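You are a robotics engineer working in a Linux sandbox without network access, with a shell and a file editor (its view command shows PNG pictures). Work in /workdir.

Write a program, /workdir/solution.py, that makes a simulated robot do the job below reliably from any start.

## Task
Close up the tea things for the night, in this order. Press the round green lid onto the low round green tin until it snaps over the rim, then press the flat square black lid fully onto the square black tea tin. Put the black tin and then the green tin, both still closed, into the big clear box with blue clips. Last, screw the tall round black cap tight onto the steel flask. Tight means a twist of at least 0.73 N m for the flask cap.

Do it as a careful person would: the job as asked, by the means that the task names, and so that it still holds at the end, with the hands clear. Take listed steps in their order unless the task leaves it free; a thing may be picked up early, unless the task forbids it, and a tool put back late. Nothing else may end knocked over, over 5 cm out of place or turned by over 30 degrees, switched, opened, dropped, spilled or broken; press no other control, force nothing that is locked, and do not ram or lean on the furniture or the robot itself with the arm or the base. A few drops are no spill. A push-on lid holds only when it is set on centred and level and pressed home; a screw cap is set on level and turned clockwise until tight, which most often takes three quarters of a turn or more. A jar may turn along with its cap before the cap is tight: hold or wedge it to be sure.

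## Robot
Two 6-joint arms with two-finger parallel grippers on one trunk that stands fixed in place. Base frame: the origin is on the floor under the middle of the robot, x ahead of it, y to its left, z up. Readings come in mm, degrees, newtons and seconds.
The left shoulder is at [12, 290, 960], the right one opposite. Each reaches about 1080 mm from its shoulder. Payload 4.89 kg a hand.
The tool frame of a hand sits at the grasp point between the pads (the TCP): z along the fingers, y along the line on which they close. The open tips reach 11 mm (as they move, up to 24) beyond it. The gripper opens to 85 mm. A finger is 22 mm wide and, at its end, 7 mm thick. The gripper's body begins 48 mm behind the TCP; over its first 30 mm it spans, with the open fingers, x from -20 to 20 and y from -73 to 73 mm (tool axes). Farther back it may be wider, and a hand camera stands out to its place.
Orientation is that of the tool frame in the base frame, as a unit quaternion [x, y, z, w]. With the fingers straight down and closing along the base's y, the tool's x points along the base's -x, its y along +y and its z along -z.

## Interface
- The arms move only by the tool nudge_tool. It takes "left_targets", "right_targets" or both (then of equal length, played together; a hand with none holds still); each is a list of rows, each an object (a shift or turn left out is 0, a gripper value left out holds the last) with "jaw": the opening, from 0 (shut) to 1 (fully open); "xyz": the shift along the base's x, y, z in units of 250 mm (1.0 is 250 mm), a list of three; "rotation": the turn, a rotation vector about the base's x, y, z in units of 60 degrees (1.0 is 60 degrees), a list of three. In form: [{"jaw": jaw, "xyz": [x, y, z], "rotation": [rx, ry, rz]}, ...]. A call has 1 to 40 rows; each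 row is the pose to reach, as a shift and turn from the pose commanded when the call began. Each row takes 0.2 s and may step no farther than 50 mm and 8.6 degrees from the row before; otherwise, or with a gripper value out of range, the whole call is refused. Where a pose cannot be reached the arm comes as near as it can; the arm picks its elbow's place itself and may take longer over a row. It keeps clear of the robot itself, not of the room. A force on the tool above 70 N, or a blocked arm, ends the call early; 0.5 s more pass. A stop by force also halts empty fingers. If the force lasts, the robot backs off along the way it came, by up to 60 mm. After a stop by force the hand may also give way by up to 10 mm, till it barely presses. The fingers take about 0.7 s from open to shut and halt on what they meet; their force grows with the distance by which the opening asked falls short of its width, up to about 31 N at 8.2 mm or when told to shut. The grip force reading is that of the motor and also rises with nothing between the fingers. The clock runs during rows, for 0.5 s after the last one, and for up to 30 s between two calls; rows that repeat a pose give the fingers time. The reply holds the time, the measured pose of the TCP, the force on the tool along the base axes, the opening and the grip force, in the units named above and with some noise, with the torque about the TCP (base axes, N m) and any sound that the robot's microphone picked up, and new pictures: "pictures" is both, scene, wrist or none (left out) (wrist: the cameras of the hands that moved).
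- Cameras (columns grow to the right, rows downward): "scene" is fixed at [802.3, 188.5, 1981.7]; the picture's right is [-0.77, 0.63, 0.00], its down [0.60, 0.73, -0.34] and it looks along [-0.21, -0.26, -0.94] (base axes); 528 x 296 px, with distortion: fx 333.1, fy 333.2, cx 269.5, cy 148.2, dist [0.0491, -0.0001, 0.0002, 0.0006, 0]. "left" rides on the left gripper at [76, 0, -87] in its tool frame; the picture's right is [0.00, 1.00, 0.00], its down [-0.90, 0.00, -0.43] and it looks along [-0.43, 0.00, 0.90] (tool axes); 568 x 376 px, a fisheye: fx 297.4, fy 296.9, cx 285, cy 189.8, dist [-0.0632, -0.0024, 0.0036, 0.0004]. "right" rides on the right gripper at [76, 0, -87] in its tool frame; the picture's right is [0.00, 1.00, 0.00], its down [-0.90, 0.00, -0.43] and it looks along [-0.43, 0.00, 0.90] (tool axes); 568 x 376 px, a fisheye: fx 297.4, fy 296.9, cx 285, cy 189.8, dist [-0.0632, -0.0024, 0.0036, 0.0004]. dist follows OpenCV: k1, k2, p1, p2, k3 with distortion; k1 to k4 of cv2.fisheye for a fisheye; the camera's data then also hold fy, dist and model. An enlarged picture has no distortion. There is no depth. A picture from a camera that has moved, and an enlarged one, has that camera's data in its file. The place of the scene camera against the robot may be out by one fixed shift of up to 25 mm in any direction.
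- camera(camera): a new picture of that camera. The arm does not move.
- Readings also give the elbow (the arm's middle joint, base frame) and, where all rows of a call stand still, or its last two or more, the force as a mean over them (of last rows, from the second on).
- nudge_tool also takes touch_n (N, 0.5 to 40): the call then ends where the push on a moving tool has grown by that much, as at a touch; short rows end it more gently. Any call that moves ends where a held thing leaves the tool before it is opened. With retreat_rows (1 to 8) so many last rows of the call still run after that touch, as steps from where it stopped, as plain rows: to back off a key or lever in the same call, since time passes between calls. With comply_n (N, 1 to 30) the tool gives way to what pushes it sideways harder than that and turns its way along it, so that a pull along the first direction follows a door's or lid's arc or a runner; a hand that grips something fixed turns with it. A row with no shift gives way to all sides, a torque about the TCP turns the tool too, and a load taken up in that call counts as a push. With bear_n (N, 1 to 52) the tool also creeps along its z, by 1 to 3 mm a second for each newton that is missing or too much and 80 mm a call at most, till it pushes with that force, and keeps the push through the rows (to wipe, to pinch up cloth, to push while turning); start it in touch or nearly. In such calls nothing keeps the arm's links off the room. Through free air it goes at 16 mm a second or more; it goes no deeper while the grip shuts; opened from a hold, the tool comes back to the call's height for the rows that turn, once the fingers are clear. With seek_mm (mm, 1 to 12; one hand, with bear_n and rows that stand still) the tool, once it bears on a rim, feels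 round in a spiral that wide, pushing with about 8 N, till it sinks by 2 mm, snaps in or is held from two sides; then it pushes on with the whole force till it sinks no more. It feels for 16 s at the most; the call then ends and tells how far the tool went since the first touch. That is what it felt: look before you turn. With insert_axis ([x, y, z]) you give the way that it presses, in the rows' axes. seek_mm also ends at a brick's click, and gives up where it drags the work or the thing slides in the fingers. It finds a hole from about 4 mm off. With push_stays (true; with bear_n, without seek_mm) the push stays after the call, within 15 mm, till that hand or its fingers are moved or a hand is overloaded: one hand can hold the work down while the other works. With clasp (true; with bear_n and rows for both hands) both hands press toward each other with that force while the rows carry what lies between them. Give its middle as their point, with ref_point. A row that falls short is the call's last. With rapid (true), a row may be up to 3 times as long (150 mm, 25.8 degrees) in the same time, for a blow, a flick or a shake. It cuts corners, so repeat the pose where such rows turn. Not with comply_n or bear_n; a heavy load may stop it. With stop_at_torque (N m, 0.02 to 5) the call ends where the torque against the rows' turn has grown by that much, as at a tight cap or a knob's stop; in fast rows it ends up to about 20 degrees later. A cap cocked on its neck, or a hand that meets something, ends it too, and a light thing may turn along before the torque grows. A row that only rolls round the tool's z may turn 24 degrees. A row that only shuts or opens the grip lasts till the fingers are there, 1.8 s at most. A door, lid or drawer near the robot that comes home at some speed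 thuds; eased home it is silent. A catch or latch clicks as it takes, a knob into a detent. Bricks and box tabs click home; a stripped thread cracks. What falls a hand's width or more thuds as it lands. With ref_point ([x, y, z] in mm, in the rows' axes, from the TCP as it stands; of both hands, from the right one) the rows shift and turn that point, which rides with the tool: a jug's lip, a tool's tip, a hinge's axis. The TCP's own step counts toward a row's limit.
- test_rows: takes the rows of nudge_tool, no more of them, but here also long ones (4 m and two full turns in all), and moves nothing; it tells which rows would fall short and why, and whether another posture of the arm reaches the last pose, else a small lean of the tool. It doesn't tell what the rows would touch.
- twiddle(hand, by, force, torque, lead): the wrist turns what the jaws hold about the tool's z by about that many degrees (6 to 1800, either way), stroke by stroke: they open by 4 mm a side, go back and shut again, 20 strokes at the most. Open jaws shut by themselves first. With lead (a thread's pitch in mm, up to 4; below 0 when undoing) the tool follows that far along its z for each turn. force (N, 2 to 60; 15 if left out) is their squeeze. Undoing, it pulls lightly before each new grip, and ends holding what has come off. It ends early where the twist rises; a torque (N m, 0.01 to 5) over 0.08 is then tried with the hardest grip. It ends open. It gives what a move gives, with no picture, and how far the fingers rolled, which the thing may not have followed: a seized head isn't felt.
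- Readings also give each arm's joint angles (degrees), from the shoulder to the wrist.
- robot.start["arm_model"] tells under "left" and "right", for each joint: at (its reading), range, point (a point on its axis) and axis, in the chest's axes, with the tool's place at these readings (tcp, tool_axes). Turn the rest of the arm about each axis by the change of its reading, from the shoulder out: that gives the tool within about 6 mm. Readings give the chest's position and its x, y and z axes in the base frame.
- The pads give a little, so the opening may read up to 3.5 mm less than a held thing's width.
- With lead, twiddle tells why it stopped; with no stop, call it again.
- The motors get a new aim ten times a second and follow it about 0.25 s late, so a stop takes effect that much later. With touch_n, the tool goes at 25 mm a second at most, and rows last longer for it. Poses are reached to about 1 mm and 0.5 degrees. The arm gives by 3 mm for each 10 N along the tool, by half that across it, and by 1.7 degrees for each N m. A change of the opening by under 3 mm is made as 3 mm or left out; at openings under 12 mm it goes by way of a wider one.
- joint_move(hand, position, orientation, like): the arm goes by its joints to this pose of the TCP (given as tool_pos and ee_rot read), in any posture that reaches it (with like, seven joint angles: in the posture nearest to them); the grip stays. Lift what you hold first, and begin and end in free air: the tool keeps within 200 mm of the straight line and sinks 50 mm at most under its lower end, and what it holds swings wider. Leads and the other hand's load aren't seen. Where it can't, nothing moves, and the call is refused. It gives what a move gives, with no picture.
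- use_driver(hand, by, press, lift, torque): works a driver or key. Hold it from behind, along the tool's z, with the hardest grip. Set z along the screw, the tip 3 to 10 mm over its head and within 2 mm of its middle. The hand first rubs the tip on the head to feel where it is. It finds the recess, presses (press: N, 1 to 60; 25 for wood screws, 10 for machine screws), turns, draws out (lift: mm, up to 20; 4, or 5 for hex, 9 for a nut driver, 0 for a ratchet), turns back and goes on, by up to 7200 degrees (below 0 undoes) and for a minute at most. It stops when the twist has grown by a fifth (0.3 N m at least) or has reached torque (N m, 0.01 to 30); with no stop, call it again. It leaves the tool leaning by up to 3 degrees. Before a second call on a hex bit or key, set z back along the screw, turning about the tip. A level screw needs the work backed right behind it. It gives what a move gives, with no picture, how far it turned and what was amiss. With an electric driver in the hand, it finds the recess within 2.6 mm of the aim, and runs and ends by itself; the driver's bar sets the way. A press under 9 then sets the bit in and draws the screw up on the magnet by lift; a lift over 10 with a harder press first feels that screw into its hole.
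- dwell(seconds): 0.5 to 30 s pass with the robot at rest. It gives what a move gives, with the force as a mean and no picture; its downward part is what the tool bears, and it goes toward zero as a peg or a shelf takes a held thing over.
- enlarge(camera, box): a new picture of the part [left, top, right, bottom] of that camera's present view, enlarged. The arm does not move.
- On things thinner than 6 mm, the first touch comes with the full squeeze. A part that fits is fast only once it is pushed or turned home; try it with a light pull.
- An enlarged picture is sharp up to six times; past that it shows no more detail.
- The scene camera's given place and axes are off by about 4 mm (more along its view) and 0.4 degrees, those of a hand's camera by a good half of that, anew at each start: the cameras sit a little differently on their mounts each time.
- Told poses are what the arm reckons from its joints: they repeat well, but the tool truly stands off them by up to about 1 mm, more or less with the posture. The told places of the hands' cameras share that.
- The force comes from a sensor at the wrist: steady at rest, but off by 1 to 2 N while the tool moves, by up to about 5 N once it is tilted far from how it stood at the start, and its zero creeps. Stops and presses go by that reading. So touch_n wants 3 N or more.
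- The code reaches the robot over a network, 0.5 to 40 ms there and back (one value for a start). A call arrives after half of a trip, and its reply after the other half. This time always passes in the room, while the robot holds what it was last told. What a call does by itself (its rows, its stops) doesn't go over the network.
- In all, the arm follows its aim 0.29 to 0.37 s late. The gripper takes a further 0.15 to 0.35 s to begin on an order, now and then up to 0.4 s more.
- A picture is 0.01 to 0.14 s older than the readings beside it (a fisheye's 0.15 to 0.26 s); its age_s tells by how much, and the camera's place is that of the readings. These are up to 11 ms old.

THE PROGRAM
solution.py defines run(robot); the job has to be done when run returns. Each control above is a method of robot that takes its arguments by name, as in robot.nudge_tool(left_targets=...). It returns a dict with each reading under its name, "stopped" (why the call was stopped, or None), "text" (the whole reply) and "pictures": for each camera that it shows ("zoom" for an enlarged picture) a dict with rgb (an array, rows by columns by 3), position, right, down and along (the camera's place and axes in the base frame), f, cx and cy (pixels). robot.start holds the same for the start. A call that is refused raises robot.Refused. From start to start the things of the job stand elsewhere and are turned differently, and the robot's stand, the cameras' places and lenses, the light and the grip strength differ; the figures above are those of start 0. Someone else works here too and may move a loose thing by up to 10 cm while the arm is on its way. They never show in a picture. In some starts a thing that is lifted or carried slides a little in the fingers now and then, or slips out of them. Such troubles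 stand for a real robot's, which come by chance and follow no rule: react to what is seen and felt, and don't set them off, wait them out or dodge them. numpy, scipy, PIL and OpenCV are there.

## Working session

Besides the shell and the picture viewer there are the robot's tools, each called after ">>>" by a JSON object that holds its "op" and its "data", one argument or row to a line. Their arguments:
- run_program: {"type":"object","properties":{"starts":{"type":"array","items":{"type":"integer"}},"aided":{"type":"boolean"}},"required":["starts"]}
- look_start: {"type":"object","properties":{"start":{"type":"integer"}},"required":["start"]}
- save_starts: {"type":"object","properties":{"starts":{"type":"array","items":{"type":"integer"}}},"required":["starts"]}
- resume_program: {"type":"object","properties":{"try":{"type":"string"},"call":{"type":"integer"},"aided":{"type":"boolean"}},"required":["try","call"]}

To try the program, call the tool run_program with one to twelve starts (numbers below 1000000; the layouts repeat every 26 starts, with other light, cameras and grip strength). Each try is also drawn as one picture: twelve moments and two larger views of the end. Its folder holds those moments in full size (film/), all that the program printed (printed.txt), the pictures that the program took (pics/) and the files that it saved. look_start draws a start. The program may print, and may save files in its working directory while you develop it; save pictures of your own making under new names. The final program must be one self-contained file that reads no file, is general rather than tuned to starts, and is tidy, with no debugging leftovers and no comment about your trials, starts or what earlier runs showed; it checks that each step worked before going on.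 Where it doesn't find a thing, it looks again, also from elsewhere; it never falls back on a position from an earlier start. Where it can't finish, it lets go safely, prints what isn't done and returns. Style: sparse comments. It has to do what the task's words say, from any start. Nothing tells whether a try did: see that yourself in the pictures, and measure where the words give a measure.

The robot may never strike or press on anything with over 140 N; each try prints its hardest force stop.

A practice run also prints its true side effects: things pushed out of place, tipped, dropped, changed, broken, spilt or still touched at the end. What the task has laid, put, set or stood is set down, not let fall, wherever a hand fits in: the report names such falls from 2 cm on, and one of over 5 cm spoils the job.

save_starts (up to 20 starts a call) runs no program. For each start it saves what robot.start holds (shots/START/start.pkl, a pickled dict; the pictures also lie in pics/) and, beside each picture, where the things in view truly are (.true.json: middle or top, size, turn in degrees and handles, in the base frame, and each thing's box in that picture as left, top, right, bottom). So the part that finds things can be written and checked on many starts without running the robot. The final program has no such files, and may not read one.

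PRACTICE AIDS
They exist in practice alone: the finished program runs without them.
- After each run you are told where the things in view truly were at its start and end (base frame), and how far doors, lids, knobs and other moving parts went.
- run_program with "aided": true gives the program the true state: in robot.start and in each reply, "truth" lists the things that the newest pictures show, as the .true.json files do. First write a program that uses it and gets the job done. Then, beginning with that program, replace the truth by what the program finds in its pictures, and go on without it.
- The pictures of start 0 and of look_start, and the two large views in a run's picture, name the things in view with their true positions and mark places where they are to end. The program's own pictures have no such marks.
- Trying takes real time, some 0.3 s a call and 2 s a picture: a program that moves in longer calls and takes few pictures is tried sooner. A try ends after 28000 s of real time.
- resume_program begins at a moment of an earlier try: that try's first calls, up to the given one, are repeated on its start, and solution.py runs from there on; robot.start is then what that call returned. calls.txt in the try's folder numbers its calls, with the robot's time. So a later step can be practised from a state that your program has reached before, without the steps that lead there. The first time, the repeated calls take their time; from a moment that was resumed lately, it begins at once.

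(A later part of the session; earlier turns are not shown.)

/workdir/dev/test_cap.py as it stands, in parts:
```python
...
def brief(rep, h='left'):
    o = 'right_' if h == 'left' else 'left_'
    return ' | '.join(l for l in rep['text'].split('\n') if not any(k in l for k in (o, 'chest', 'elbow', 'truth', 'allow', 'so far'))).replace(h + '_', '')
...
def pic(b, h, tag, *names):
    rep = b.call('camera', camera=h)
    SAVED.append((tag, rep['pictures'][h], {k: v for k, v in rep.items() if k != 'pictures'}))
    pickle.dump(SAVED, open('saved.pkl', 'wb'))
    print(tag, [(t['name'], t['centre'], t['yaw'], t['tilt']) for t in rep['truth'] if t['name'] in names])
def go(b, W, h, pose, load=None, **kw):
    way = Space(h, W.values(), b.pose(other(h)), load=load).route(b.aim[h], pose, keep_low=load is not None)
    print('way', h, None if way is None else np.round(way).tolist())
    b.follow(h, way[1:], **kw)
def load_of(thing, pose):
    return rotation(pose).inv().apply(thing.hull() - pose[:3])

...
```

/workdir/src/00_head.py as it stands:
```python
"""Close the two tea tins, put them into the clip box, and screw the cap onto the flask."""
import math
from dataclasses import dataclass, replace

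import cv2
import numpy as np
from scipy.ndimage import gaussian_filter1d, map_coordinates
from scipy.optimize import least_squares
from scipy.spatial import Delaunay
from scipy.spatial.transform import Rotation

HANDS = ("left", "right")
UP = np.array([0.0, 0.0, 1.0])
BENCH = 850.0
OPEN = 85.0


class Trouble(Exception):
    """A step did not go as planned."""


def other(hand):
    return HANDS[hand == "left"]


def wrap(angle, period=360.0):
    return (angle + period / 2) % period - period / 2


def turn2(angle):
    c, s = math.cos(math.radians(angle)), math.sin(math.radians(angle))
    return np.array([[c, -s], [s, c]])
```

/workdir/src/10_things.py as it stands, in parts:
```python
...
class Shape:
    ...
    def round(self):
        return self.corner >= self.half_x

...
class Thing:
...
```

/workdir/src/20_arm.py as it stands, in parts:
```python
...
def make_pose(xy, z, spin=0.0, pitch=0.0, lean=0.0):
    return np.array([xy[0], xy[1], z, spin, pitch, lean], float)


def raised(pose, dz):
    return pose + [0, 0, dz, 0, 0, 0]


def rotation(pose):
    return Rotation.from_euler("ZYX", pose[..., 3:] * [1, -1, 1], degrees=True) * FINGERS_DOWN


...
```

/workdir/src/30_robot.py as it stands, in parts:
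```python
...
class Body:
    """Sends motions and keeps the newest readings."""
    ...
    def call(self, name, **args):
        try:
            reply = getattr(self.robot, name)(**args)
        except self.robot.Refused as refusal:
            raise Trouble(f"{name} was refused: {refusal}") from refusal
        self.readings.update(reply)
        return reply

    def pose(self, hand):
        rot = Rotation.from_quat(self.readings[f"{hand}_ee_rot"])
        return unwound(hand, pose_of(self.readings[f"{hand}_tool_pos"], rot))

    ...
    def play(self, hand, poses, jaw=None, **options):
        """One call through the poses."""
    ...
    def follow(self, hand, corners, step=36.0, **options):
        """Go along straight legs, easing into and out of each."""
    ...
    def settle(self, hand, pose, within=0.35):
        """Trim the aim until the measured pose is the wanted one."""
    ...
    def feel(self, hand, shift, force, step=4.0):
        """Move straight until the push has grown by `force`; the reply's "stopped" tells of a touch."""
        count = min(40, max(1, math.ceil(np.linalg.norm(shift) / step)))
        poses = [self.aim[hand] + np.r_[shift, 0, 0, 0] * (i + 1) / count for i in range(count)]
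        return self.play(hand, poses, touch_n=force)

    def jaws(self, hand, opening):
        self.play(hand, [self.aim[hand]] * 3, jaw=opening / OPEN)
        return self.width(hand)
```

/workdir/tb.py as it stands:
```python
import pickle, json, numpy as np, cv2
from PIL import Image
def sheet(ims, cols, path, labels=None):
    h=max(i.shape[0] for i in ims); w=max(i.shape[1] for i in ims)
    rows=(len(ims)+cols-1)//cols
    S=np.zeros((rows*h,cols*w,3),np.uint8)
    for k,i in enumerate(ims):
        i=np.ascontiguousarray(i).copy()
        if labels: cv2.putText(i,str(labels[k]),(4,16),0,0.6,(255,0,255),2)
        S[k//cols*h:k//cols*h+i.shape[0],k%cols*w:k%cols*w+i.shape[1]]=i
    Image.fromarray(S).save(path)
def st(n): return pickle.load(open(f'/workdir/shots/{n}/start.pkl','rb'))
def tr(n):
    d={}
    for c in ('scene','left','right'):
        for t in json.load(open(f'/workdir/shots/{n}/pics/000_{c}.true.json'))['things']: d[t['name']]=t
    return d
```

```bash
cd /workdir; cat runs/005_start13/calls.txt | tr '\n' ';'; python3 -c "
from tb import *
K=pickle.load(open('runs/005_start13/saved.pkl','rb'))
sheet([p['rgb'] for t,p,l in K],3,'pics/a.png',[t for t,p,l in K])
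"
```

```text
1 2.6 s nudge_tool;2 6.2 s nudge_tool;3 6.2 s camera;4 9.6 s nudge_tool;5 9.6 s camera;6 13.0 s nudge_tool;7 13.0 s camera;8 16.2 s nudge_tool;9 16.2 s camera;10 20.8 s nudge_tool;11 23.0 s nudge_tool;12 24.4 s nudge_tool;13 24.4 s camera;14 28.2 s nudge_tool;15 32.2 s nudge_tool;16 32.2 s camera;17 35.6 s nudge_tool;18 35.6 s camera;19 41.0 s nudge_tool;20 41.0 s camera;21 46.0 s nudge_tool;22 48.2 s nudge_tool;23 50.6 s nudge_tool;24 51.6 s dwell;25 51.6 s camera;26 54.6 s nudge_tool;27 56.0 s nudge_tool;28 56.0 s camera;29 59.6 s nudge_tool;30 59.6 s camera;
```

View /workdir/pics/a.png

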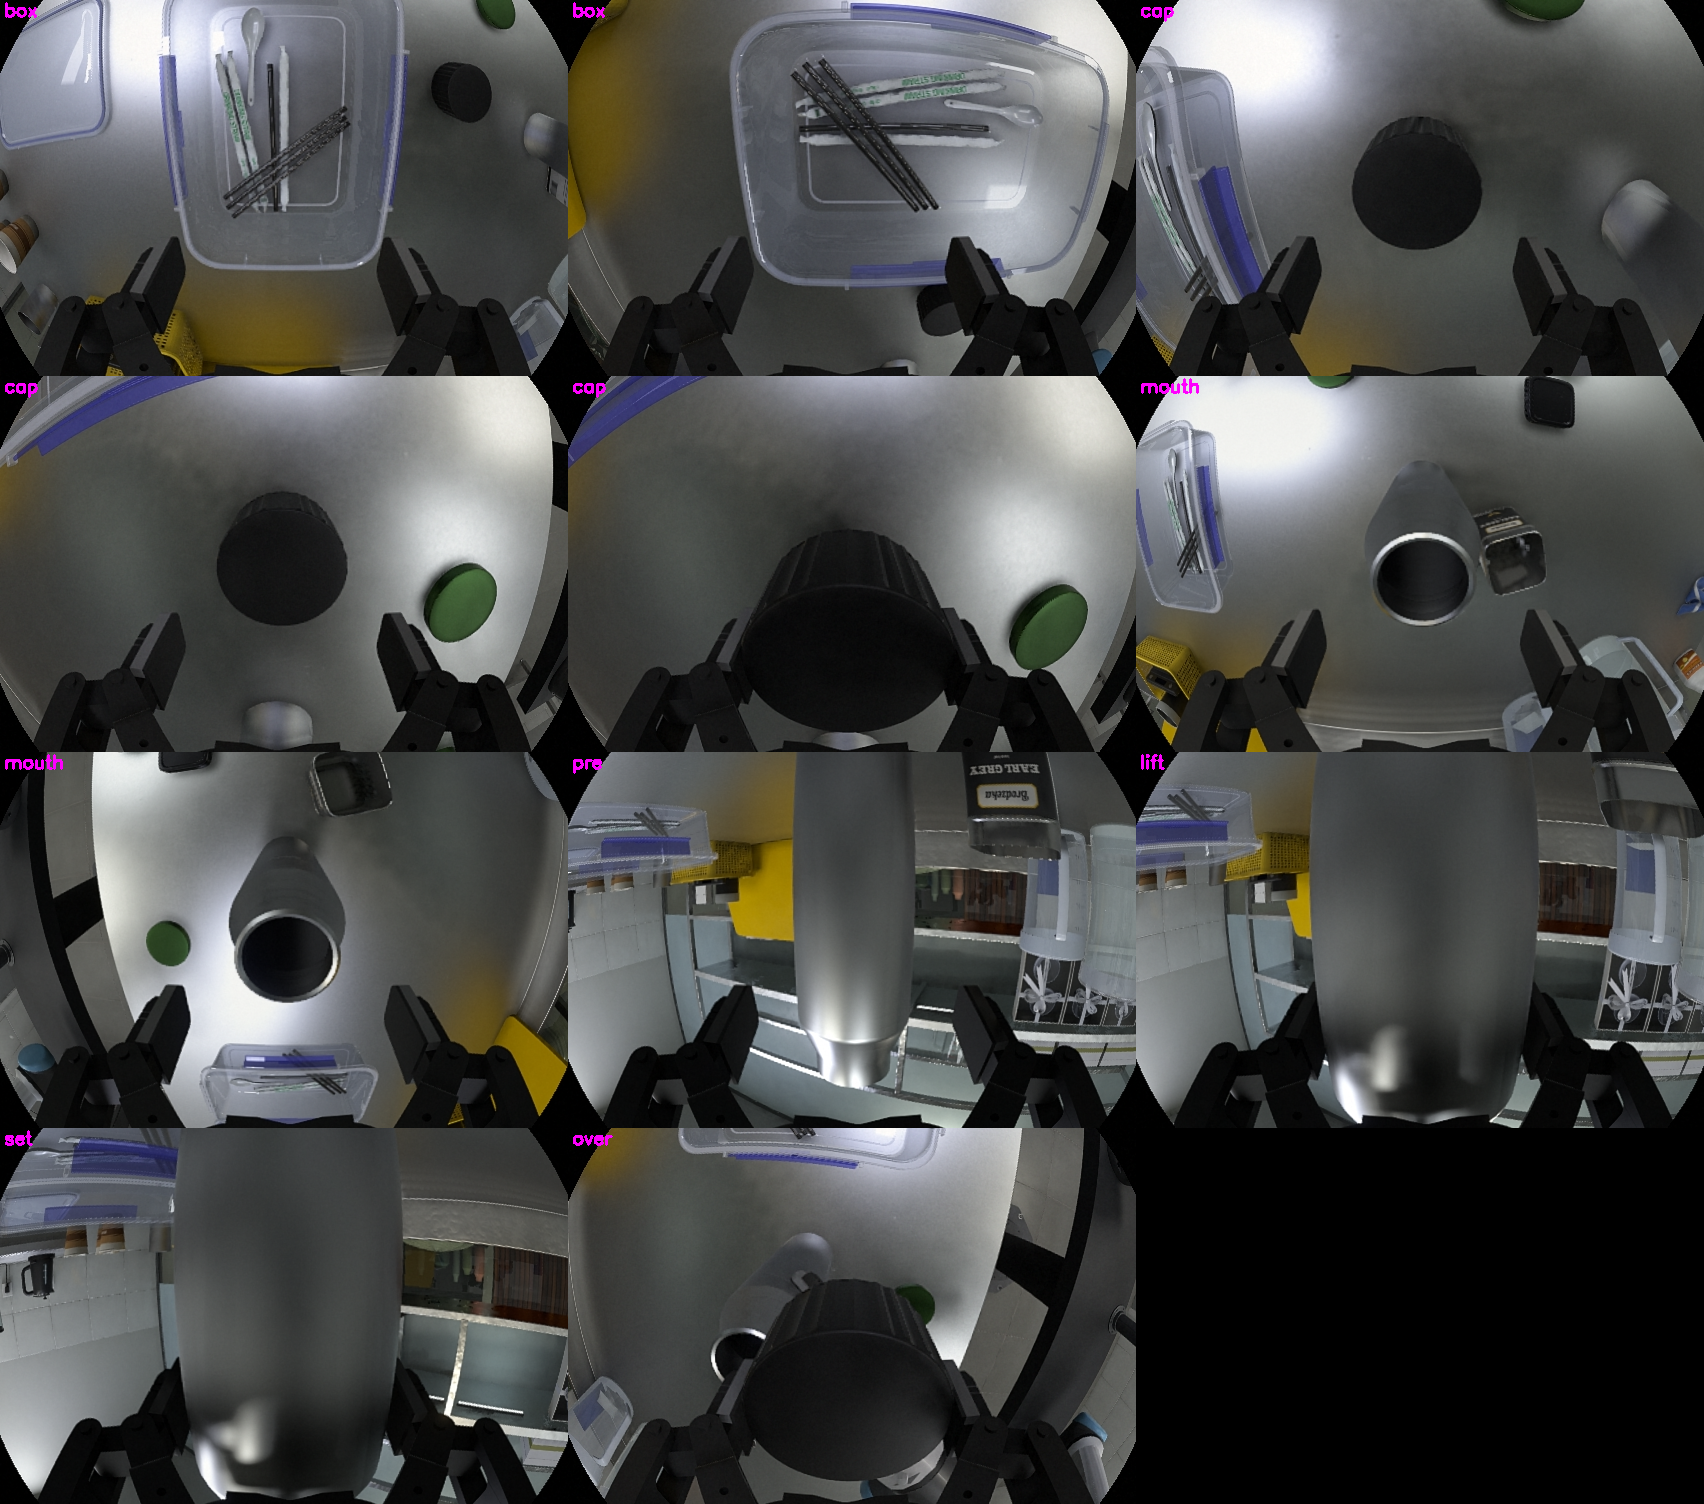

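```bash
cd /workdir; sed -n '1,/^def run/p' dev/test_cap.py | head -n -1 > dev/util.py; cat > dev/mk.sh <<'E'
#!/bin/bash
cd /workdir; cat src/00_head.py src/10_things.py src/20_arm.py src/30_robot.py dev/util.py - > solution.py
E
chmod +x dev/mk.sh; dev/mk.sh <<'E'
def run(robot):
    b = Body(robot); h = 'right'
    N = ('steel flask', 'flask cap')
    b.follow(h, [make_pose((720, 10), 1175, 100)]); b.settle(h, make_pose((720, 10), 1175, 100)); pic(b, h, 'over', *N)
    print(brief(b.feel(h, [0, 0, -60], 4, 3), h)); pic(b, h, 'on', *N)
    for i in range(14):
        a = b.aim[h]
        r = b.play(h, [a + [0, 0, 0, -6 * k, 0, 0] for k in (1, 2, 3, 3, 3)], bear_n=5)
        print(i, round(b.pose(h)[3]), brief(r, h)[:260], '\n     L', b.readings['left_moment'], b.readings['left_ft_force'], [l for l in r['text'].split('\n') if 'heard' in l])
        if i % 3 == 2: pic(b, h, 'turn', *N)
        if abs(b.readings['right_moment'][2]) > 1.0: break
    pic(b, h, 'turn', *N)
E
```

```text
(no output)
```

>>> {"op": "resume_program", "data": {
  "try": "005_start13",
  "call": 30,
  "aided": true
}}

```text
start 13: the program ran to its end; ended at 87 s after 24 calls; force stops 0; side effects: flask is still touched; flask/cap is still touched; picture: runs/006_start13/film.png
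truly, at the start (base frame, mm): matcha tin middle [494.0, 424.0, 872.0], turned -113.0 degrees; tea tin middle [811.0, 297.0, 906.0], turned -73.0 degrees; clip box middle [746.0, -250.0, 900.0], turned -90.0 degrees; steel flask middle [743.0, 185.0, 990.0], turned 64.0 degrees; matcha tin lid middle [550.0, 60.0, 856.0], turned -90.0 degrees
truly, at the end (base frame, mm): matcha tin middle [494.0, 424.0, 872.0], turned -113.0 degrees; tea tin middle [811.0, 297.0, 906.0], turned -73.0 degrees; clip box middle [746.0, -250.0, 900.0], turned -90.0 degrees; steel flask middle [720.0, 10.0, 990.0], turned 51.0 degrees; flask cap middle [720.0, 10.0, 1134.0], turned 33.0 degrees; left box clip middle [750.0, -137.0, 922.0], turned to 196.7 degrees (shut 0.0, open 198.0); matcha tin lid middle [550.0, 60.0, 856.0], turned -90.0 degrees; paper-wrapped straw middle [772.0, -249.0, 857.0], turned 0.0 degrees; black straw middle [819.0, -243.0, 864.0], turned -50.0 degrees; black straw middle [797.0, -252.0, 864.0], turned -52.0 degrees; black straw middle [810.0, -250.0, 864.0], turned -51.0 degrees; black straw middle [783.0, -263.0, 857.0], turned 2.0 degrees; china spoon middle [678.0, -286.0, 859.0], turned 178.0 degrees; paper-wrapped straw middle [775.0, -293.0, 857.0], turned 11.0 degrees; middle bench drawer middle [561.0, 65.0, 724.0], slid to 0.0 (shut 0.0, open 340.0); paper-wrapped straw middle [777.0, -307.0, 857.0], turned 11.0 degrees
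truly, parts that move: left box clip turns from 0 (shut) to 198 (open) degrees: 196.7 at the start, 196.7 to 196.7 on the way, 196.7 at the end; right box clip turns from 0 (shut) to 198 (open) degrees: 196.7 at the start, 196.7 to 196.7 on the way, 196.7 at the end; middle bench drawer slides from 0 (shut) to 340 (open) mm: 0 at the start, 0 to 0 on the way, 0 at the end
.0, 9.4, 1143.4] | ee_rot: [0.374, 0.928, 0.0, 0.001] | ft_force: [0.0, -3.1, 3.7] | mean force: [0.46, -2.82, 3.83] | moment: [0.13, -0.01, 0.08] | grip_width: 74.8 | finger_force: 27.4 | joint angles: [23.3, 46.1, 0.0, 24.5, 70.6, 90. 
     L [-0.36, -0.19, -0.34] [-0.2, 4.5, -7.1] []
8 -62 t: 79.3 | tool_pos: [720.0, 9.4, 1143.3] | ee_rot: [0.513, 0.858, -0.001, 0.001] | ft_force: [0.2, -2.4, 3.9] | mean force: [0.15, -2.68, 4.23] | moment: [-0.04, 0.11, 0.09] | grip_width: 74.8 | finger_force: 27.0 | joint angles: [23.3, 46.0, 0.0, 24.6, 70.6,  
     L [-0.36, -0.22, -0.31] [0.4, 5.1, -7.5] []
turn [('steel flask', [720.0, 10.0, 990.0], 51.0, 0), ('flask cap', [719.0, 11.0, 1135.0], 122.0, 0)]
9 -80 t: 80.9 | tool_pos: [719.8, 9.4, 1143.1] | ee_rot: [0.641, 0.767, 0.0, 0.001] | ft_force: [0.1, -2.8, 3.1] | mean force: [-0.17, -3.04, 4.07] | moment: [-0.03, 0.13, 0.08] | grip_width: 74.8 | finger_force: 27.4 | joint angles: [23.3, 45.9, 0.0, 24.9, 70.9, 90 
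     L [-0.35, -0.14, -0.36] [0.6, 5.7, -6.8] []
10 -98 t: 82.5 | tool_pos: [719.3, 9.0, 1142.8] | ee_rot: [0.753, 0.657, 0.0, 0.002] | ft_force: [-0.7, -3.8, 2.3] | mean force: [-0.62, -3.56, 2.99] | moment: [0.1, 0.11, 0.09] | grip_width: 74.8 | finger_force: 26.7 | joint angles: [23.3, 45.7, 0.0, 25.3, 71.1, 90. 
     L [-0.35, -0.14, -0.32] [1.2, 5.4, -6.9] []
11 -116 t: 84.1 | tool_pos: [718.9, 9.0, 1142.5] | ee_rot: [0.847, 0.532, 0.001, 0.002] | ft_force: [-1.3, -3.3, 4.7] | mean force: [-1.25, -3.06, 4.23] | moment: [0.02, 0.02, 0.08] | grip_width: 74.8 | finger_force: 27.1 | joint angles: [23.3, 45.5, 0.0, 25.7, 71.4,  
     L [-0.32, -0.11, -0.35] [0.7, 6.1, -7.1] []
turn [('steel flask', [720.0, 10.0, 990.0], 51.0, 0), ('flask cap', [720.0, 11.0, 1134.0], 68.0, 0)]
12 -134 t: 85.7 | tool_pos: [719.2, 9.1, 1142.3] | ee_rot: [0.92, 0.392, 0.001, 0.002] | ft_force: [-2.2, -3.0, 2.6] | mean force: [-1.97, -2.6, 3.71] | moment: [0.08, 0.1, 0.09] | grip_width: 74.8 | finger_force: 27.2 | joint angles: [23.3, 45.7, 0.0, 25.4, 71.2, 90. 
     L [-0.39, -0.13, -0.4] [2.3, 5.7, -7.0] []
13 -151 t: 87.3 | tool_pos: [718.8, 9.3, 1142.2] | ee_rot: [0.969, 0.249, 0.001, 0.001] | ft_force: [-0.9, -3.5, 5.8] | mean force: [-1.74, -3.07, 4.61] | moment: [0.01, 0.24, 0.56] | grip_width: 74.8 | finger_force: 26.9 | joint angles: [23.4, 45.5, 0.0, 25.8, 71.4,  
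     L [-0.37, -0.13, -0.87] [2.4, 6.2, -7.4] []
turn [('steel flask', [720.0, 10.0, 990.0], 51.0, 0), ('flask cap', [720.0, 10.0, 1134.0], 33.0, 0)]
```

```bash
cd /workdir; head -9 runs/006_start13/printed.txt | cut -c1-330; tail -3 runs/006_start13/calls.txt; dev/mk.sh <<'E'
def run(robot):
    b = Body(robot); h = 'right'
    N = ('steel flask', 'flask cap')
    for i in range(12):
        a = b.aim[h]
        r = b.play(h, [a + [0, 0, 0, -k, 0, 0] for k in (1, 2, 3, 3, 3)])
        print(i, round(b.pose(h)[3], 1), r['right_moment'], r['right_mean force'], r['right_grip_width'], 'L', r['left_moment'], r.get('heard'), r['stopped'])
        if i % 2: pic(b, h, 'turn', *N)
E
```

```text
over [('steel flask', [720.0, 9.0, 990.0], 52.0, 0), ('flask cap', [720.0, 9.0, 1167.0], -73.0, 0)]
t: 65.0 | tool_pos: [719.9, 10.2, 1145.5] | ee_rot: [0.768, -0.641, -0.001, 0.002] | ft_force: [0.5, -0.8, -2.1] | moment: [-0.22, -0.1, -0.06] | grip_width: 74.8 | finger_force: 27.1 | joint angles: [23.3, 46.6, 0.0, 23.0, 69.5, 89.9, -77.0] | stopped in row 11 (right hand): the force on the tool changed by as much as was asked
on [('steel flask', [719.0, 10.0, 991.0], 52.0, 0), ('flask cap', [720.0, 9.0, 1137.0], -76.0, 1)]
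0 82 t: 66.6 | tool_pos: [719.3, 10.0, 1144.7] | ee_rot: [-0.657, 0.754, 0.0, -0.002] | ft_force: [1.5, 0.4, 3.6] | mean force: [1.45, 0.12, 4.72] | moment: [0.0, 0.14, 0.08] | grip_width: 74.8 | finger_force: 26.9 | joint angles: [23.3, 46.5, 0.0, 23.3, 69.7, 90.1 
     L [-0.26, -0.3, -0.33] [-2.4, 1.3, -7.1] []
1 64 t: 68.2 | tool_pos: [719.5, 10.0, 1144.5] | ee_rot: [-0.533, 0.846, 0.0, -0.002] | ft_force: [1.9, 1.2, 5.3] | mean force: [1.75, 0.7, 4.77] | moment: [-0.1, 0.17, 0.08] | grip_width: 74.8 | finger_force: 26.7 | joint angles: [23.3, 46.7, 0.0, 23.1, 69.5, 90.1 
     L [-0.26, -0.34, -0.32] [-2.5, 1.2, -7.6] []
2 46 t: 69.8 | tool_pos: [719.7, 9.7, 1144.3] | ee_rot: [-0.392, 0.92, 0.0, -0.002] | ft_force: [3.0, 0.7, 5.4] | mean force: [2.79, 0.6, 4.6] | moment: [0.03, 0.23, 0.05] | grip_width: 74.8 | finger_force: 27.3 | joint angles: [23.3, 46.5, 0.0, 23.5, 69.8, 90.0, - 
     L [-0.24, -0.25, -0.24] [-3.2, 1.3, -7.7] []
52 85.7 s nudge_tool
53 87.3 s nudge_tool
54 87.3 s camera
```

>>> {"op": "resume_program", "data": {
  "try": "006_start13",
  "call": 54,
  "aided": true
}}

```text
start 13: the program crashed; ended at 90 s after 2 calls; force stops 0; side effects: flask is still touched; flask/cap is still touched; picture: runs/007_start13/film.png
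truly, at the start (base frame, mm): matcha tin middle [494.0, 424.0, 872.0], turned -113.0 degrees; tea tin middle [811.0, 297.0, 906.0], turned -73.0 degrees; clip box middle [746.0, -250.0, 900.0], turned -90.0 degrees; steel flask middle [743.0, 185.0, 990.0], turned 64.0 degrees; matcha tin lid middle [550.0, 60.0, 856.0], turned -90.0 degrees
truly, at the end (base frame, mm): matcha tin middle [494.0, 424.0, 872.0], turned -113.0 degrees; tea tin middle [811.0, 297.0, 906.0], turned -73.0 degrees; clip box middle [746.0, -250.0, 900.0], turned -90.0 degrees; steel flask middle [720.0, 8.0, 990.0], turned 50.0 degrees; flask cap middle [721.0, 6.0, 1134.0], turned 35.0 degrees; left box clip middle [750.0, -137.0, 922.0], turned to 196.7 degrees (shut 0.0, open 198.0); matcha tin lid middle [550.0, 60.0, 856.0], turned -90.0 degrees; paper-wrapped straw middle [772.0, -249.0, 857.0], turned 0.0 degrees; black straw middle [819.0, -243.0, 864.0], turned -50.0 degrees; black straw middle [797.0, -252.0, 864.0], turned -52.0 degrees; black straw middle [810.0, -250.0, 864.0], turned -51.0 degrees; black straw middle [783.0, -263.0, 857.0], turned 2.0 degrees; china spoon middle [678.0, -286.0, 859.0], turned 178.0 degrees; paper-wrapped straw middle [775.0, -293.0, 857.0], turned 11.0 degrees; middle bench drawer middle [561.0, 65.0, 724.0], slid to 0.0 (shut 0.0, open 340.0); paper-wrapped straw middle [777.0, -307.0, 857.0], turned 11.0 degrees
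truly, parts that move: left box clip turns from 0 (shut) to 198 (open) degrees: 196.7 at the start, 196.7 to 196.7 on the way, 196.7 at the end; middle bench drawer slides from 0 (shut) to 340 (open) mm: 0 at the start, 0 to 0 on the way, 0 at the end
0 -151.5 [-0.17, 0.23, 0.61] [-3.24, 0.0, 3.8] 74.5 L [-0.2, -0.13, -0.83] None None
Traceback (most recent call last):
  File "solution.py", line 437, in run
    print(i, round(b.pose(h)[3], 1), r['right_moment'], r['right_mean force'], r['right_grip_width'], 'L', r['left_moment'], r.get('heard'), r['stopped'])
                                                        ~^^^^^^^^^^^^^^^^^^^^
KeyError: 'right_mean force'
```

```bash
cd /workdir; dev/mk.sh <<'E'
def run(robot):
    b = Body(robot); h = 'right'
    N = ('steel flask', 'flask cap')
    b.jaws(h, 85)
    a = b.aim[h].copy(); a[3] = 0; b.follow(h, [a])
    print(b.jaws(h, 0), b.readings['right_moment'], b.readings['left_moment'])
    for i in range(16):
        a = b.aim[h]
        r = b.play(h, [a + [0, 0, 0, -k, 0, 0] for k in (1, 2, 3, 3, 3)])
        print(i, round(b.pose(h)[3], 1), r['right_moment'], r.get('right_mean force'), r['right_grip_width'], 'L', r['left_moment'], r.get('heard'), r['stopped'])
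        if i % 2: pic(b, h, 'turn', *N)
E
```

```text
(no output)
```

>>> {"op": "resume_program", "data": {
  "try": "006_start13",
  "call": 52,
  "aided": true
}}

```text
start 13: the program ran to its end; ended at 120 s after 27 calls; force stops 0; side effects: flask is still touched; flask/cap is still touched; picture: runs/008_start13/film.png
truly, at the start (base frame, mm): matcha tin middle [494.0, 424.0, 872.0], turned -113.0 degrees; tea tin middle [811.0, 297.0, 906.0], turned -73.0 degrees; clip box middle [746.0, -250.0, 900.0], turned -90.0 degrees; steel flask middle [743.0, 185.0, 990.0], turned 64.0 degrees; matcha tin lid middle [550.0, 60.0, 856.0], turned -90.0 degrees
truly, at the end (base frame, mm): matcha tin middle [494.0, 424.0, 872.0], turned -113.0 degrees; tea tin middle [811.0, 297.0, 906.0], turned -73.0 degrees; clip box middle [746.0, -250.0, 900.0], turned -90.0 degrees; steel flask middle [717.0, 11.0, 990.0], turned 36.0 degrees; flask cap middle [718.0, 10.0, 1134.0], turned 7.0 degrees; left box clip middle [750.0, -137.0, 922.0], turned to 196.7 degrees (shut 0.0, open 198.0); matcha tin lid middle [550.0, 60.0, 856.0], turned -90.0 degrees; paper-wrapped straw middle [772.0, -249.0, 857.0], turned 0.0 degrees; black straw middle [819.0, -243.0, 864.0], turned -50.0 degrees; black straw middle [797.0, -252.0, 864.0], turned -52.0 degrees; black straw middle [810.0, -250.0, 864.0], turned -51.0 degrees; black straw middle [783.0, -263.0, 857.0], turned 2.0 degrees; china spoon middle [678.0, -286.0, 859.0], turned 178.0 degrees; paper-wrapped straw middle [775.0, -293.0, 857.0], turned 11.0 degrees; middle bench drawer middle [561.0, 65.0, 724.0], slid to 0.0 (shut 0.0, open 340.0); paper-wrapped straw middle [777.0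, -307.0, 857.0], turned 11.0 degrees
truly, parts that move: left box clip turns from 0 (shut) to 198 (open) degrees: 196.7 at the start, 196.7 to 196.7 on the way, 196.7 at the end; middle bench drawer slides from 0 (shut) to 340 (open) mm: 0 at the start, 0 to 0 on the way, 0 at the end
74.8 [-0.04, -0.19, 0.01] [-0.15, 0.13, -0.27]
0 -2.7 [-0.08, -0.25, -0.01] [-0.14, -0.31, 1.17] 74.8 L [-0.2, 0.05, -0.21] None None
1 -6.0 [0.14, 0.15, 0.08] [1.3, -0.74, 1.27] 74.8 L [-0.35, -0.31, -0.3] None None
turn [('steel flask', [720.0, 9.0, 990.0], 52.0, 0), ('flask cap', [719.0, 10.0, 1134.0], 47.0, 0)]
2 -8.9 [0.06, -0.07, 0.01] [0.16, -0.69, 0.98] 74.8 L [-0.27, -0.07, -0.26] None None
3 -11.5 [-0.02, -0.23, 0.16] [-0.34, -0.64, 0.85] 74.8 L [-0.2, 0.06, -0.4] None None
turn [('steel flask', [720.0, 9.0, 990.0], 51.0, 0), ('flask cap', [720.0, 10.0, 1134.0], 41.0, 0)]
4 -14.4 [0.11, 0.22, 0.42] [-0.32, -1.14, 0.22] 74.8 L [-0.43, -0.42, -0.7] None None
5 -16.9 [-0.16, 0.01, 0.56] [0.88, -2.48, 2.39] 74.8 L [-0.34, -0.03, -0.8] None None
turn [('steel flask', [719.0, 9.0, 990.0], 51.0, 0), ('flask cap', [719.0, 10.0, 1134.0], 36.0, 0)]
6 -19.9 [0.0, -0.13, 0.68] [0.16, -2.85, 1.01] 74.8 L [-0.37, -0.01, -0.86] None None
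7 -22.6 [0.15, 0.02, 0.82] [-0.82, -2.46, 0.58] 74.8 L [-0.45, -0.13, -1.07] None None
turn [('steel flask', [719.0, 9.0, 990.0], 50.0, 0), ('flask cap', [719.0, 10.0, 1134.0], 30.0, 0)]
8 -26.1 [-0.03, 0.16, 0.66] [-0.63, -0.74, 0.32] 74.8 L [-0.35, -0.1, -0.96] None None
9 -29.4 [0.12, 0.2, 0.44] [-0.88, -0.51, 0.81] 74.8 L [-0.33, -0.12, -0.69] None None
turn [('steel flask', [718.0, 10.0, 990.0], 45.0, 0), ('flask cap', [719.0, 10.0, 1134.0], 23.0, 0)]
10 -32.0 [0.04, 0.17, 0.38] [-2.97, 0.07, 0.3] 74.8 L [-0.33, -0.17, -0.63] None None
11 -35.6 [0.15, 0.06, 0.36] [-2.42, 0.37, 0.57] 74.8 L [-0.23, -0.16, -0.57] None None
turn [('steel flask', [718.0, 11.0, 990.0], 39.0, 0), ('flask cap', [719.0, 11.0, 1134.0], 17.0, 0)]
12 -37.3 [-0.07, 0.09, 0.96] [-3.8, -0.31, 0.5] 74.8 L [-0.34, -0.15, -1.26] None None
13 -40.2 [0.15, 0.25, 1.01] [-3.41, -0.07, 0.48] 74.8 L [-0.29, -0.21, -1.33] None None
turn [('steel flask', [717.0, 11.0, 990.0], 37.0, 0), ('flask cap', [718.0, 10.0, 1134.0], 12.0, 0)]
14 -43.0 [-0.01, 0.17, 1.2] [-3.45, -0.9, 0.69] 74.8 L [-0.32, -0.24, -1.48] None None
15 -45.8 [0.09, 0.22, 1.23] [-3.77, 0.22, 1.08] 74.8 L [-0.3, -0.23, -1.5] None None
turn [('steel flask', [717.0, 11.0, 990.0], 36.0, 1), ('flask cap', [718.0, 10.0, 1134.0], 7.0, 1)]
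```

```bash
cd /workdir; cat runs/008_start13/printed.txt
```

```text
74.8 [-0.04, -0.19, 0.01] [-0.15, 0.13, -0.27]
0 -2.7 [-0.08, -0.25, -0.01] [-0.14, -0.31, 1.17] 74.8 L [-0.2, 0.05, -0.21] None None
1 -6.0 [0.14, 0.15, 0.08] [1.3, -0.74, 1.27] 74.8 L [-0.35, -0.31, -0.3] None None
turn [('steel flask', [720.0, 9.0, 990.0], 52.0, 0), ('flask cap', [719.0, 10.0, 1134.0], 47.0, 0)]
2 -8.9 [0.06, -0.07, 0.01] [0.16, -0.69, 0.98] 74.8 L [-0.27, -0.07, -0.26] None None
3 -11.5 [-0.02, -0.23, 0.16] [-0.34, -0.64, 0.85] 74.8 L [-0.2, 0.06, -0.4] None None
turn [('steel flask', [720.0, 9.0, 990.0], 51.0, 0), ('flask cap', [720.0, 10.0, 1134.0], 41.0, 0)]
4 -14.4 [0.11, 0.22, 0.42] [-0.32, -1.14, 0.22] 74.8 L [-0.43, -0.42, -0.7] None None
5 -16.9 [-0.16, 0.01, 0.56] [0.88, -2.48, 2.39] 74.8 L [-0.34, -0.03, -0.8] None None
turn [('steel flask', [719.0, 9.0, 990.0], 51.0, 0), ('flask cap', [719.0, 10.0, 1134.0], 36.0, 0)]
6 -19.9 [0.0, -0.13, 0.68] [0.16, -2.85, 1.01] 74.8 L [-0.37, -0.01, -0.86] None None
7 -22.6 [0.15, 0.02, 0.82] [-0.82, -2.46, 0.58] 74.8 L [-0.45, -0.13, -1.07] None None
turn [('steel flask', [719.0, 9.0, 990.0], 50.0, 0), ('flask cap', [719.0, 10.0, 1134.0], 30.0, 0)]
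8 -26.1 [-0.03, 0.16, 0.66] [-0.63, -0.74, 0.32] 74.8 L [-0.35, -0.1, -0.96] None None
9 -29.4 [0.12, 0.2, 0.44] [-0.88, -0.51, 0.81] 74.8 L [-0.33, -0.12, -0.69] None None
turn [('steel flask', [718.0, 10.0, 990.0], 45.0, 0), ('flask cap', [719.0, 10.0, 1134.0], 23.0, 0)]
10 -32.0 [0.04, 0.17, 0.38] [-2.97, 0.07, 0.3] 74.8 L [-0.33, -0.17, -0.63] None None
11 -35.6 [0.15, 0.06, 0.36] [-2.42, 0.37, 0.57] 74.8 L [-0.23, -0.16, -0.57] None None
turn [('steel flask', [718.0, 11.0, 990.0], 39.0, 0), ('flask cap', [719.0, 11.0, 1134.0], 17.0, 0)]
12 -37.3 [-0.07, 0.09, 0.96] [-3.8, -0.31, 0.5] 74.8 L [-0.34, -0.15, -1.26] None None
13 -40.2 [0.15, 0.25, 1.01] [-3.41, -0.07, 0.48] 74.8 L [-0.29, -0.21, -1.33] None None
turn [('steel flask', [717.0, 11.0, 990.0], 37.0, 0), ('flask cap', [718.0, 10.0, 1134.0], 12.0, 0)]
14 -43.0 [-0.01, 0.17, 1.2] [-3.45, -0.9, 0.69] 74.8 L [-0.32, -0.24, -1.48] None None
15 -45.8 [0.09, 0.22, 1.23] [-3.77, 0.22, 1.08] 74.8 L [-0.3, -0.23, -1.5] None None
turn [('steel flask', [717.0, 11.0, 990.0], 36.0, 1), ('flask cap', [718.0, 10.0, 1134.0], 7.0, 1)]
```

```bash
cd /workdir; dev/mk.sh <<'E'
def run(robot):
    b = Body(robot); h = 'left'
    N = ('steel flask',)
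    print(brief(b.call('dwell', seconds=0.5), h))
    for i in range(8):
        r = b.play(h, [raised(b.aim[h], z) for z in (2, 4, 6, 6, 6)])
        print(i, r['left_tool_pos'], r['left_moment'], r.get('left_mean force'), r['left_grip_width'], r['stopped'])
        pic(b, h, 'lift', *N)
    print(brief(b.call('dwell', seconds=5), h)); pic(b, h, 'lift', *N)
E
```

```text
(no output)
```

>>> {"op": "resume_program", "data": {
  "try": "005_start13",
  "call": 22,
  "aided": true
}}

```text
start 13: the program ran to its end; ended at 68 s after 19 calls; force stops 0; side effects: flask is still touched; flask/cap is still touched; picture: runs/009_start13/film.png
truly, at the start (base frame, mm): matcha tin middle [494.0, 424.0, 872.0], turned -113.0 degrees; tea tin middle [811.0, 297.0, 906.0], turned -73.0 degrees; clip box middle [746.0, -250.0, 900.0], turned -90.0 degrees; steel flask middle [743.0, 185.0, 990.0], turned 64.0 degrees; matcha tin lid middle [550.0, 60.0, 856.0], turned -90.0 degrees
truly, at the end (base frame, mm): matcha tin middle [494.0, 424.0, 872.0], turned -113.0 degrees; tea tin middle [811.0, 297.0, 906.0], turned -73.0 degrees; clip box middle [746.0, -250.0, 900.0], turned -90.0 degrees; steel flask middle [743.0, 186.0, 1031.0], turned 64.0 degrees; flask cap middle [479.0, -299.0, 1091.0], turned -174.0 degrees; china spoon middle [678.0, -286.0, 859.0], turned 178.0 degrees; lid middle [600.0, 370.0, 859.0], turned -90.0 degrees; matcha tin lid middle [550.0, 60.0, 856.0], turned -90.0 degrees; right box clip middle [750.0, -364.0, 922.0], turned to 196.7 degrees (shut 0.0, open 198.0); left box clip middle [750.0, -137.0, 922.0], turned to 196.7 degrees (shut 0.0, open 198.0); paper-wrapped straw middle [775.0, -293.0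, 857.0], turned 11.0 degrees; paper-wrapped straw middle [772.0, -249.0, 857.0], turned 0.0 degrees; paper-wrapped straw middle [777.0, -307.0, 857.0], turned 11.0 degrees; black straw middle [783.0, -263.0, 857.0], turned 2.0 degrees; black straw middle [797.0, -252.0, 864.0], turned -52.0 degrees; black straw middle [810.0, -250.0, 864.0], turned -51.0 degrees
truly, parts that move: left box clip turns from 0 (shut) to 198 (open) degrees: 196.7 at the start, 196.7 to 196.7 on the way, 196.7 at the end; right box clip turns from 0 (shut) to 198 (open) degrees: 196.7 at the start, 196.7 to 196.7 on the way, 196.7 at the end; middle bench drawer slides from 0 (shut) to 340 (open) mm: 0 at the start, 0 to 0 on the way, 0 at the end
t: 49.2 | tool_pos: [740.9, 185.5, 1045.3] | ee_rot: [0.171, 0.769, -0.133, 0.601] | ft_force: [-0.5, 2.0, -1.7] | mean force: [-0.68, 2.22, -1.48] | moment: [-0.23, -0.22, -0.24] | grip_width: 77.5 | finger_force: 27.9 | joint angles: [0.2, 30.3, 0.0, 114.3, 219.1, 66.0, -6.5]
0 [741.0, 185.4, 1051.9] [-0.26, -0.32, -0.27] [-0.64, 2.11, -1.85] 77.5 None
lift [('steel flask', [743.0, 185.0, 990.0], 64.0, 0)]
1 [741.3, 185.4, 1056.3] [-0.19, -0.2, -0.22] [-1.05, 1.9, -5.72] 77.5 None
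lift [('steel flask', [744.0, 185.0, 994.0], 64.0, 0)]
2 [741.2, 185.5, 1063.7] [-0.24, -0.25, -0.26] [-0.4, 1.84, -6.03] 77.5 None
lift [('steel flask', [744.0, 185.0, 1002.0], 64.0, 0)]
3 [741.1, 185.3, 1069.4] [-0.21, -0.21, -0.22] [-0.26, 1.84, -5.81] 77.5 None
lift [('steel flask', [743.0, 185.0, 1007.0], 64.0, 0)]
4 [740.8, 185.6, 1075.5] [-0.27, -0.22, -0.29] [-0.75, 2.37, -6.14] 77.5 None
lift [('steel flask', [743.0, 185.0, 1013.0], 64.0, 0)]
5 [741.3, 185.4, 1081.1] [-0.25, -0.27, -0.25] [-0.44, 2.02, -6.37] 77.5 None
lift [('steel flask', [744.0, 185.0, 1019.0], 64.0, 0)]
6 [741.6, 186.3, 1087.5] [-0.24, -0.26, -0.27] [-0.71, 2.15, -6.03] 77.5 None
lift [('steel flask', [744.0, 186.0, 1025.0], 64.0, 0)]
7 [741.2, 186.2, 1093.4] [-0.19, -0.22, -0.19] [-0.8, 1.47, -5.83] 77.5 None
lift [('steel flask', [743.0, 186.0, 1031.0], 64.0, 0)]
t: 67.5 | tool_pos: [741.2, 186.2, 1093.3] | ee_rot: [0.172, 0.77, -0.133, 0.6] | ft_force: [-1.0, 1.6, -5.8] | mean force: [-0.82, 1.44, -5.9] | moment: [-0.18, -0.22, -0.18] | grip_width: 77.5 | finger_force: 27.5 | joint angles: [0.1, 24.8, 0.0, 112.9, 212.3, 65.9, -6.5]
lift [('steel flask', [743.0, 186.0, 1031.0], 64.0, 0)]
```

```bash
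cd /workdir; dev/mk.sh <<'E'
def run(robot):
    b = Body(robot)
    N = ('tea tin', 'lid')
    W = dict(gt=Thing('green tin', 563, 86), bt=Thing('black tin', 753, 196, 65), box=Thing('box', 796, -350), fl=Thing('flask', 939, -90),
             gl=Thing('green lid', 600, -40), bl=Thing('black lid', 650, 270), cap=Thing('cap', 750, -120))
    go(b, W, 'right', make_pose((330, -480), 1250))
    h = 'left'
    g = make_pose((650, 270), 863, 0)
    go(b, W, h, raised(g, 25)); b.settle(h, raised(g, 25)); print(b.pose(h))
    print(brief(b.feel(h, [0, 0, -25], 4, 3), h))
    print(b.jaws(h, 0), b.readings['left_ft_force']); bl = W.pop('bl'); load = load_of(bl, b.pose(h)); pic(b, h, 'grip', *N)
    b.follow(h, [raised(b.aim[h], 30)]); pic(b, h, 'held', *N)
    t = make_pose((753, 196), 990, -25)
    off = rotation(t).apply([-75, 0, 0])
    go(b, W, h, t + np.r_[off[:2], 20, 0, 0, 0], load); pic(b, h, 'peek', *N)
    go(b, W, h, t, load); b.settle(h, t); pic(b, h, 'over', *N)
    print(brief(b.feel(h, [0, 0, -35], 4, 2), h)); pic(b, h, 'touch', *N)
    print(brief(b.feel(h, [0, 0, -10], 11, 1), h)); pic(b, h, 'push', *N)
    print(brief(b.call('dwell', seconds=0.5), h))
    b.follow(h, [raised(b.aim[h], 20)], step=10); print(brief(b.call('dwell', seconds=0.5), h)); pic(b, h, 'lift', *N)
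    print(brief(b.feel(h, [0, 0, -30], 5, 2), h)); pic(b, h, 'down', *N)
    b.jaws(h, 85); b.follow(h, [raised(b.aim[h], 60)]); pic(b, h, 'free', *N)
    b.jaws(h, 0)
    print(brief(b.feel(h, [0, 0, -50], 25, 2), h)); pic(b, h, 'press', *N)
    b.follow(h, [raised(b.aim[h], 40)]); b.jaws(h, 85); pic(b, h, 'free', *N)
E
```

```text
(no output)
```

>>> {"op": "run_program", "data": {
  "starts": [0],
  "aided": true
}}

```text
start 0: the program crashed; ended at 13 s after 6 calls; force stops 0; side effects: none; picture: runs/010_start0/film.png
truly, at the start (base frame, mm): matcha tin middle [563.0, 86.0, 872.0], turned -176.0 degrees; tea tin middle [753.0, 196.0, 906.0], turned 65.0 degrees; clip box middle [796.0, -350.0, 900.0], turned -90.0 degrees; steel flask middle [939.0, -90.0, 990.0], turned 61.0 degrees
truly, at the end (base frame, mm): matcha tin middle [563.0, 86.0, 872.0], turned -176.0 degrees; tea tin middle [753.0, 196.0, 906.0], turned 65.0 degrees; clip box middle [796.0, -350.0, 900.0], turned -90.0 degrees; steel flask middle [939.0, -90.0, 990.0], turned 61.0 degrees; lid middle [648.0, 269.0, 859.0], turned -90.0 degrees; matcha tin lid middle [600.0, -40.0, 856.0], turned -90.0 degrees; middle bench drawer middle [611.0, -35.0, 724.0], slid to 0.0 (shut 0.0, open 340.0); left bench drawer middle [611.0, 630.0, 724.0], slid to 0.0 (shut 0.0, open 340.0); flask cap middle [750.0, -120.0, 873.0], turned -90.0 degrees
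truly, parts that move: middle bench drawer slides from 0 (shut) to 340 (open) mm: 0 at the start, 0 to 0 on the way, 0 at the end; left bench drawer slides from 0 (shut) to 340 (open) mm: 0 at the start, 0 to 0 on the way, 0 at the end
way right [[349.0, -169.0, 1284.0, 0.0, -0.0, 0.0], [330.0, -480.0, 1250.0, -0.0, 0.0, 0.0]]
way left [[348.0, 172.0, 1340.0, 0.0, -0.0, -0.0], [650.0, 270.0, 888.0, -0.0, 0.0, 0.0]]
[ 6.49700000e+02  2.69900000e+02  8.87800000e+02 -1.77635684e-15
 -0.00000000e+00 -1.14591521e-01]
t: 9.6 | tool_pos: [650.1, 270.1, 863.1] | ee_rot: [0.0, 1.0, 0.0, 0.0] | ft_force: [-0.6, -0.6, 0.3] | moment: [0.08, -0.08, -0.01] | grip_width: 85.2 | finger_force: 0.1 | joint angles: [1.5, 25.5, 0.0, 102.0, 127.5, 90.0, 1.6]
81.6 [-0.6, -0.2, 0.0]
grip [('tea tin', [753.0, 196.0, 906.0], 65.0, 0), ('lid', [650.0, 270.0, 859.0], -90.0, 0)]
Traceback (most recent call last):
  File "solution.py", line 442, in run
    b.follow(h, [raised(b.aim[h], 30)]); pic(b, h, 'held', *N)
    ~~~~~~~~^^^^^^^^^^^^^^^^^^^^^^^^^^^
  File "solution.py", line 389, in follow
    raise Trouble(f"the {hand} arm was {reply['stopped']}")
<run_path>.Trouble: the left arm was stopped in row 4 (left hand): the held thing left the tool; the commanded pose is now the measured one
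```

```bash
cd /workdir; cut -c1-420 runs/010_start0/printed.txt | sed 's/joint angles: [^|]*//'; python3 -c "
from tb import *
K=pickle.load(open('runs/010_start0/saved.pkl','rb'))
sheet([p['rgb'] for t,p,l in K[1:10]],3,'pics/a.png',[t for t,p,l in K[1:10]])
"
```

```text
way right [[349.0, -169.0, 1284.0, 0.0, -0.0, 0.0], [330.0, -480.0, 1250.0, -0.0, 0.0, 0.0]]
way left [[348.0, 172.0, 1340.0, 0.0, -0.0, -0.0], [650.0, 270.0, 888.0, -0.0, 0.0, 0.0]]
[ 6.49700000e+02  2.69900000e+02  8.87800000e+02 -1.77635684e-15
 -0.00000000e+00 -1.14591521e-01]
t: 9.6 | tool_pos: [650.1, 270.1, 863.1] | ee_rot: [0.0, 1.0, 0.0, 0.0] | ft_force: [-0.6, -0.6, 0.3] | moment: [0.08, -0.08, -0.01] | grip_width: 85.2 | finger_force: 0.1 | 
81.6 [-0.6, -0.2, 0.0]
grip [('tea tin', [753.0, 196.0, 906.0], 65.0, 0), ('lid', [650.0, 270.0, 859.0], -90.0, 0)]
Traceback (most recent call last):
  File "solution.py", line 442, in run
    b.follow(h, [raised(b.aim[h], 30)]); pic(b, h, 'held', *N)
    ~~~~~~~~^^^^^^^^^^^^^^^^^^^^^^^^^^^
  File "solution.py", line 389, in follow
    raise Trouble(f"the {hand} arm was {reply['stopped']}")
<run_path>.Trouble: the left arm was stopped in row 4 (left hand): the held thing left the tool; the commanded pose is now the measured oneTraceback (most recent call last):
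  File "<string>", line 4, in <module>
    sheet([p['rgb'] for t,p,l in K[1:10]],3,'pics/a.png',[t for t,p,l in K[1:10]])
    ~~~~~^^^^^^^^^^^^^^^^^^^^^^^^^^^^^^^^^^^^^^^^^^^^^^^^^^^^^^^^^^^^^^^^^^^^^^^^^
  File "/workdir/tb.py", line 4, in sheet
    h=max(i.shape[0] for i in ims); w=max(i.shape[1] for i in ims)
ValueError: max() iterable argument is empty
```

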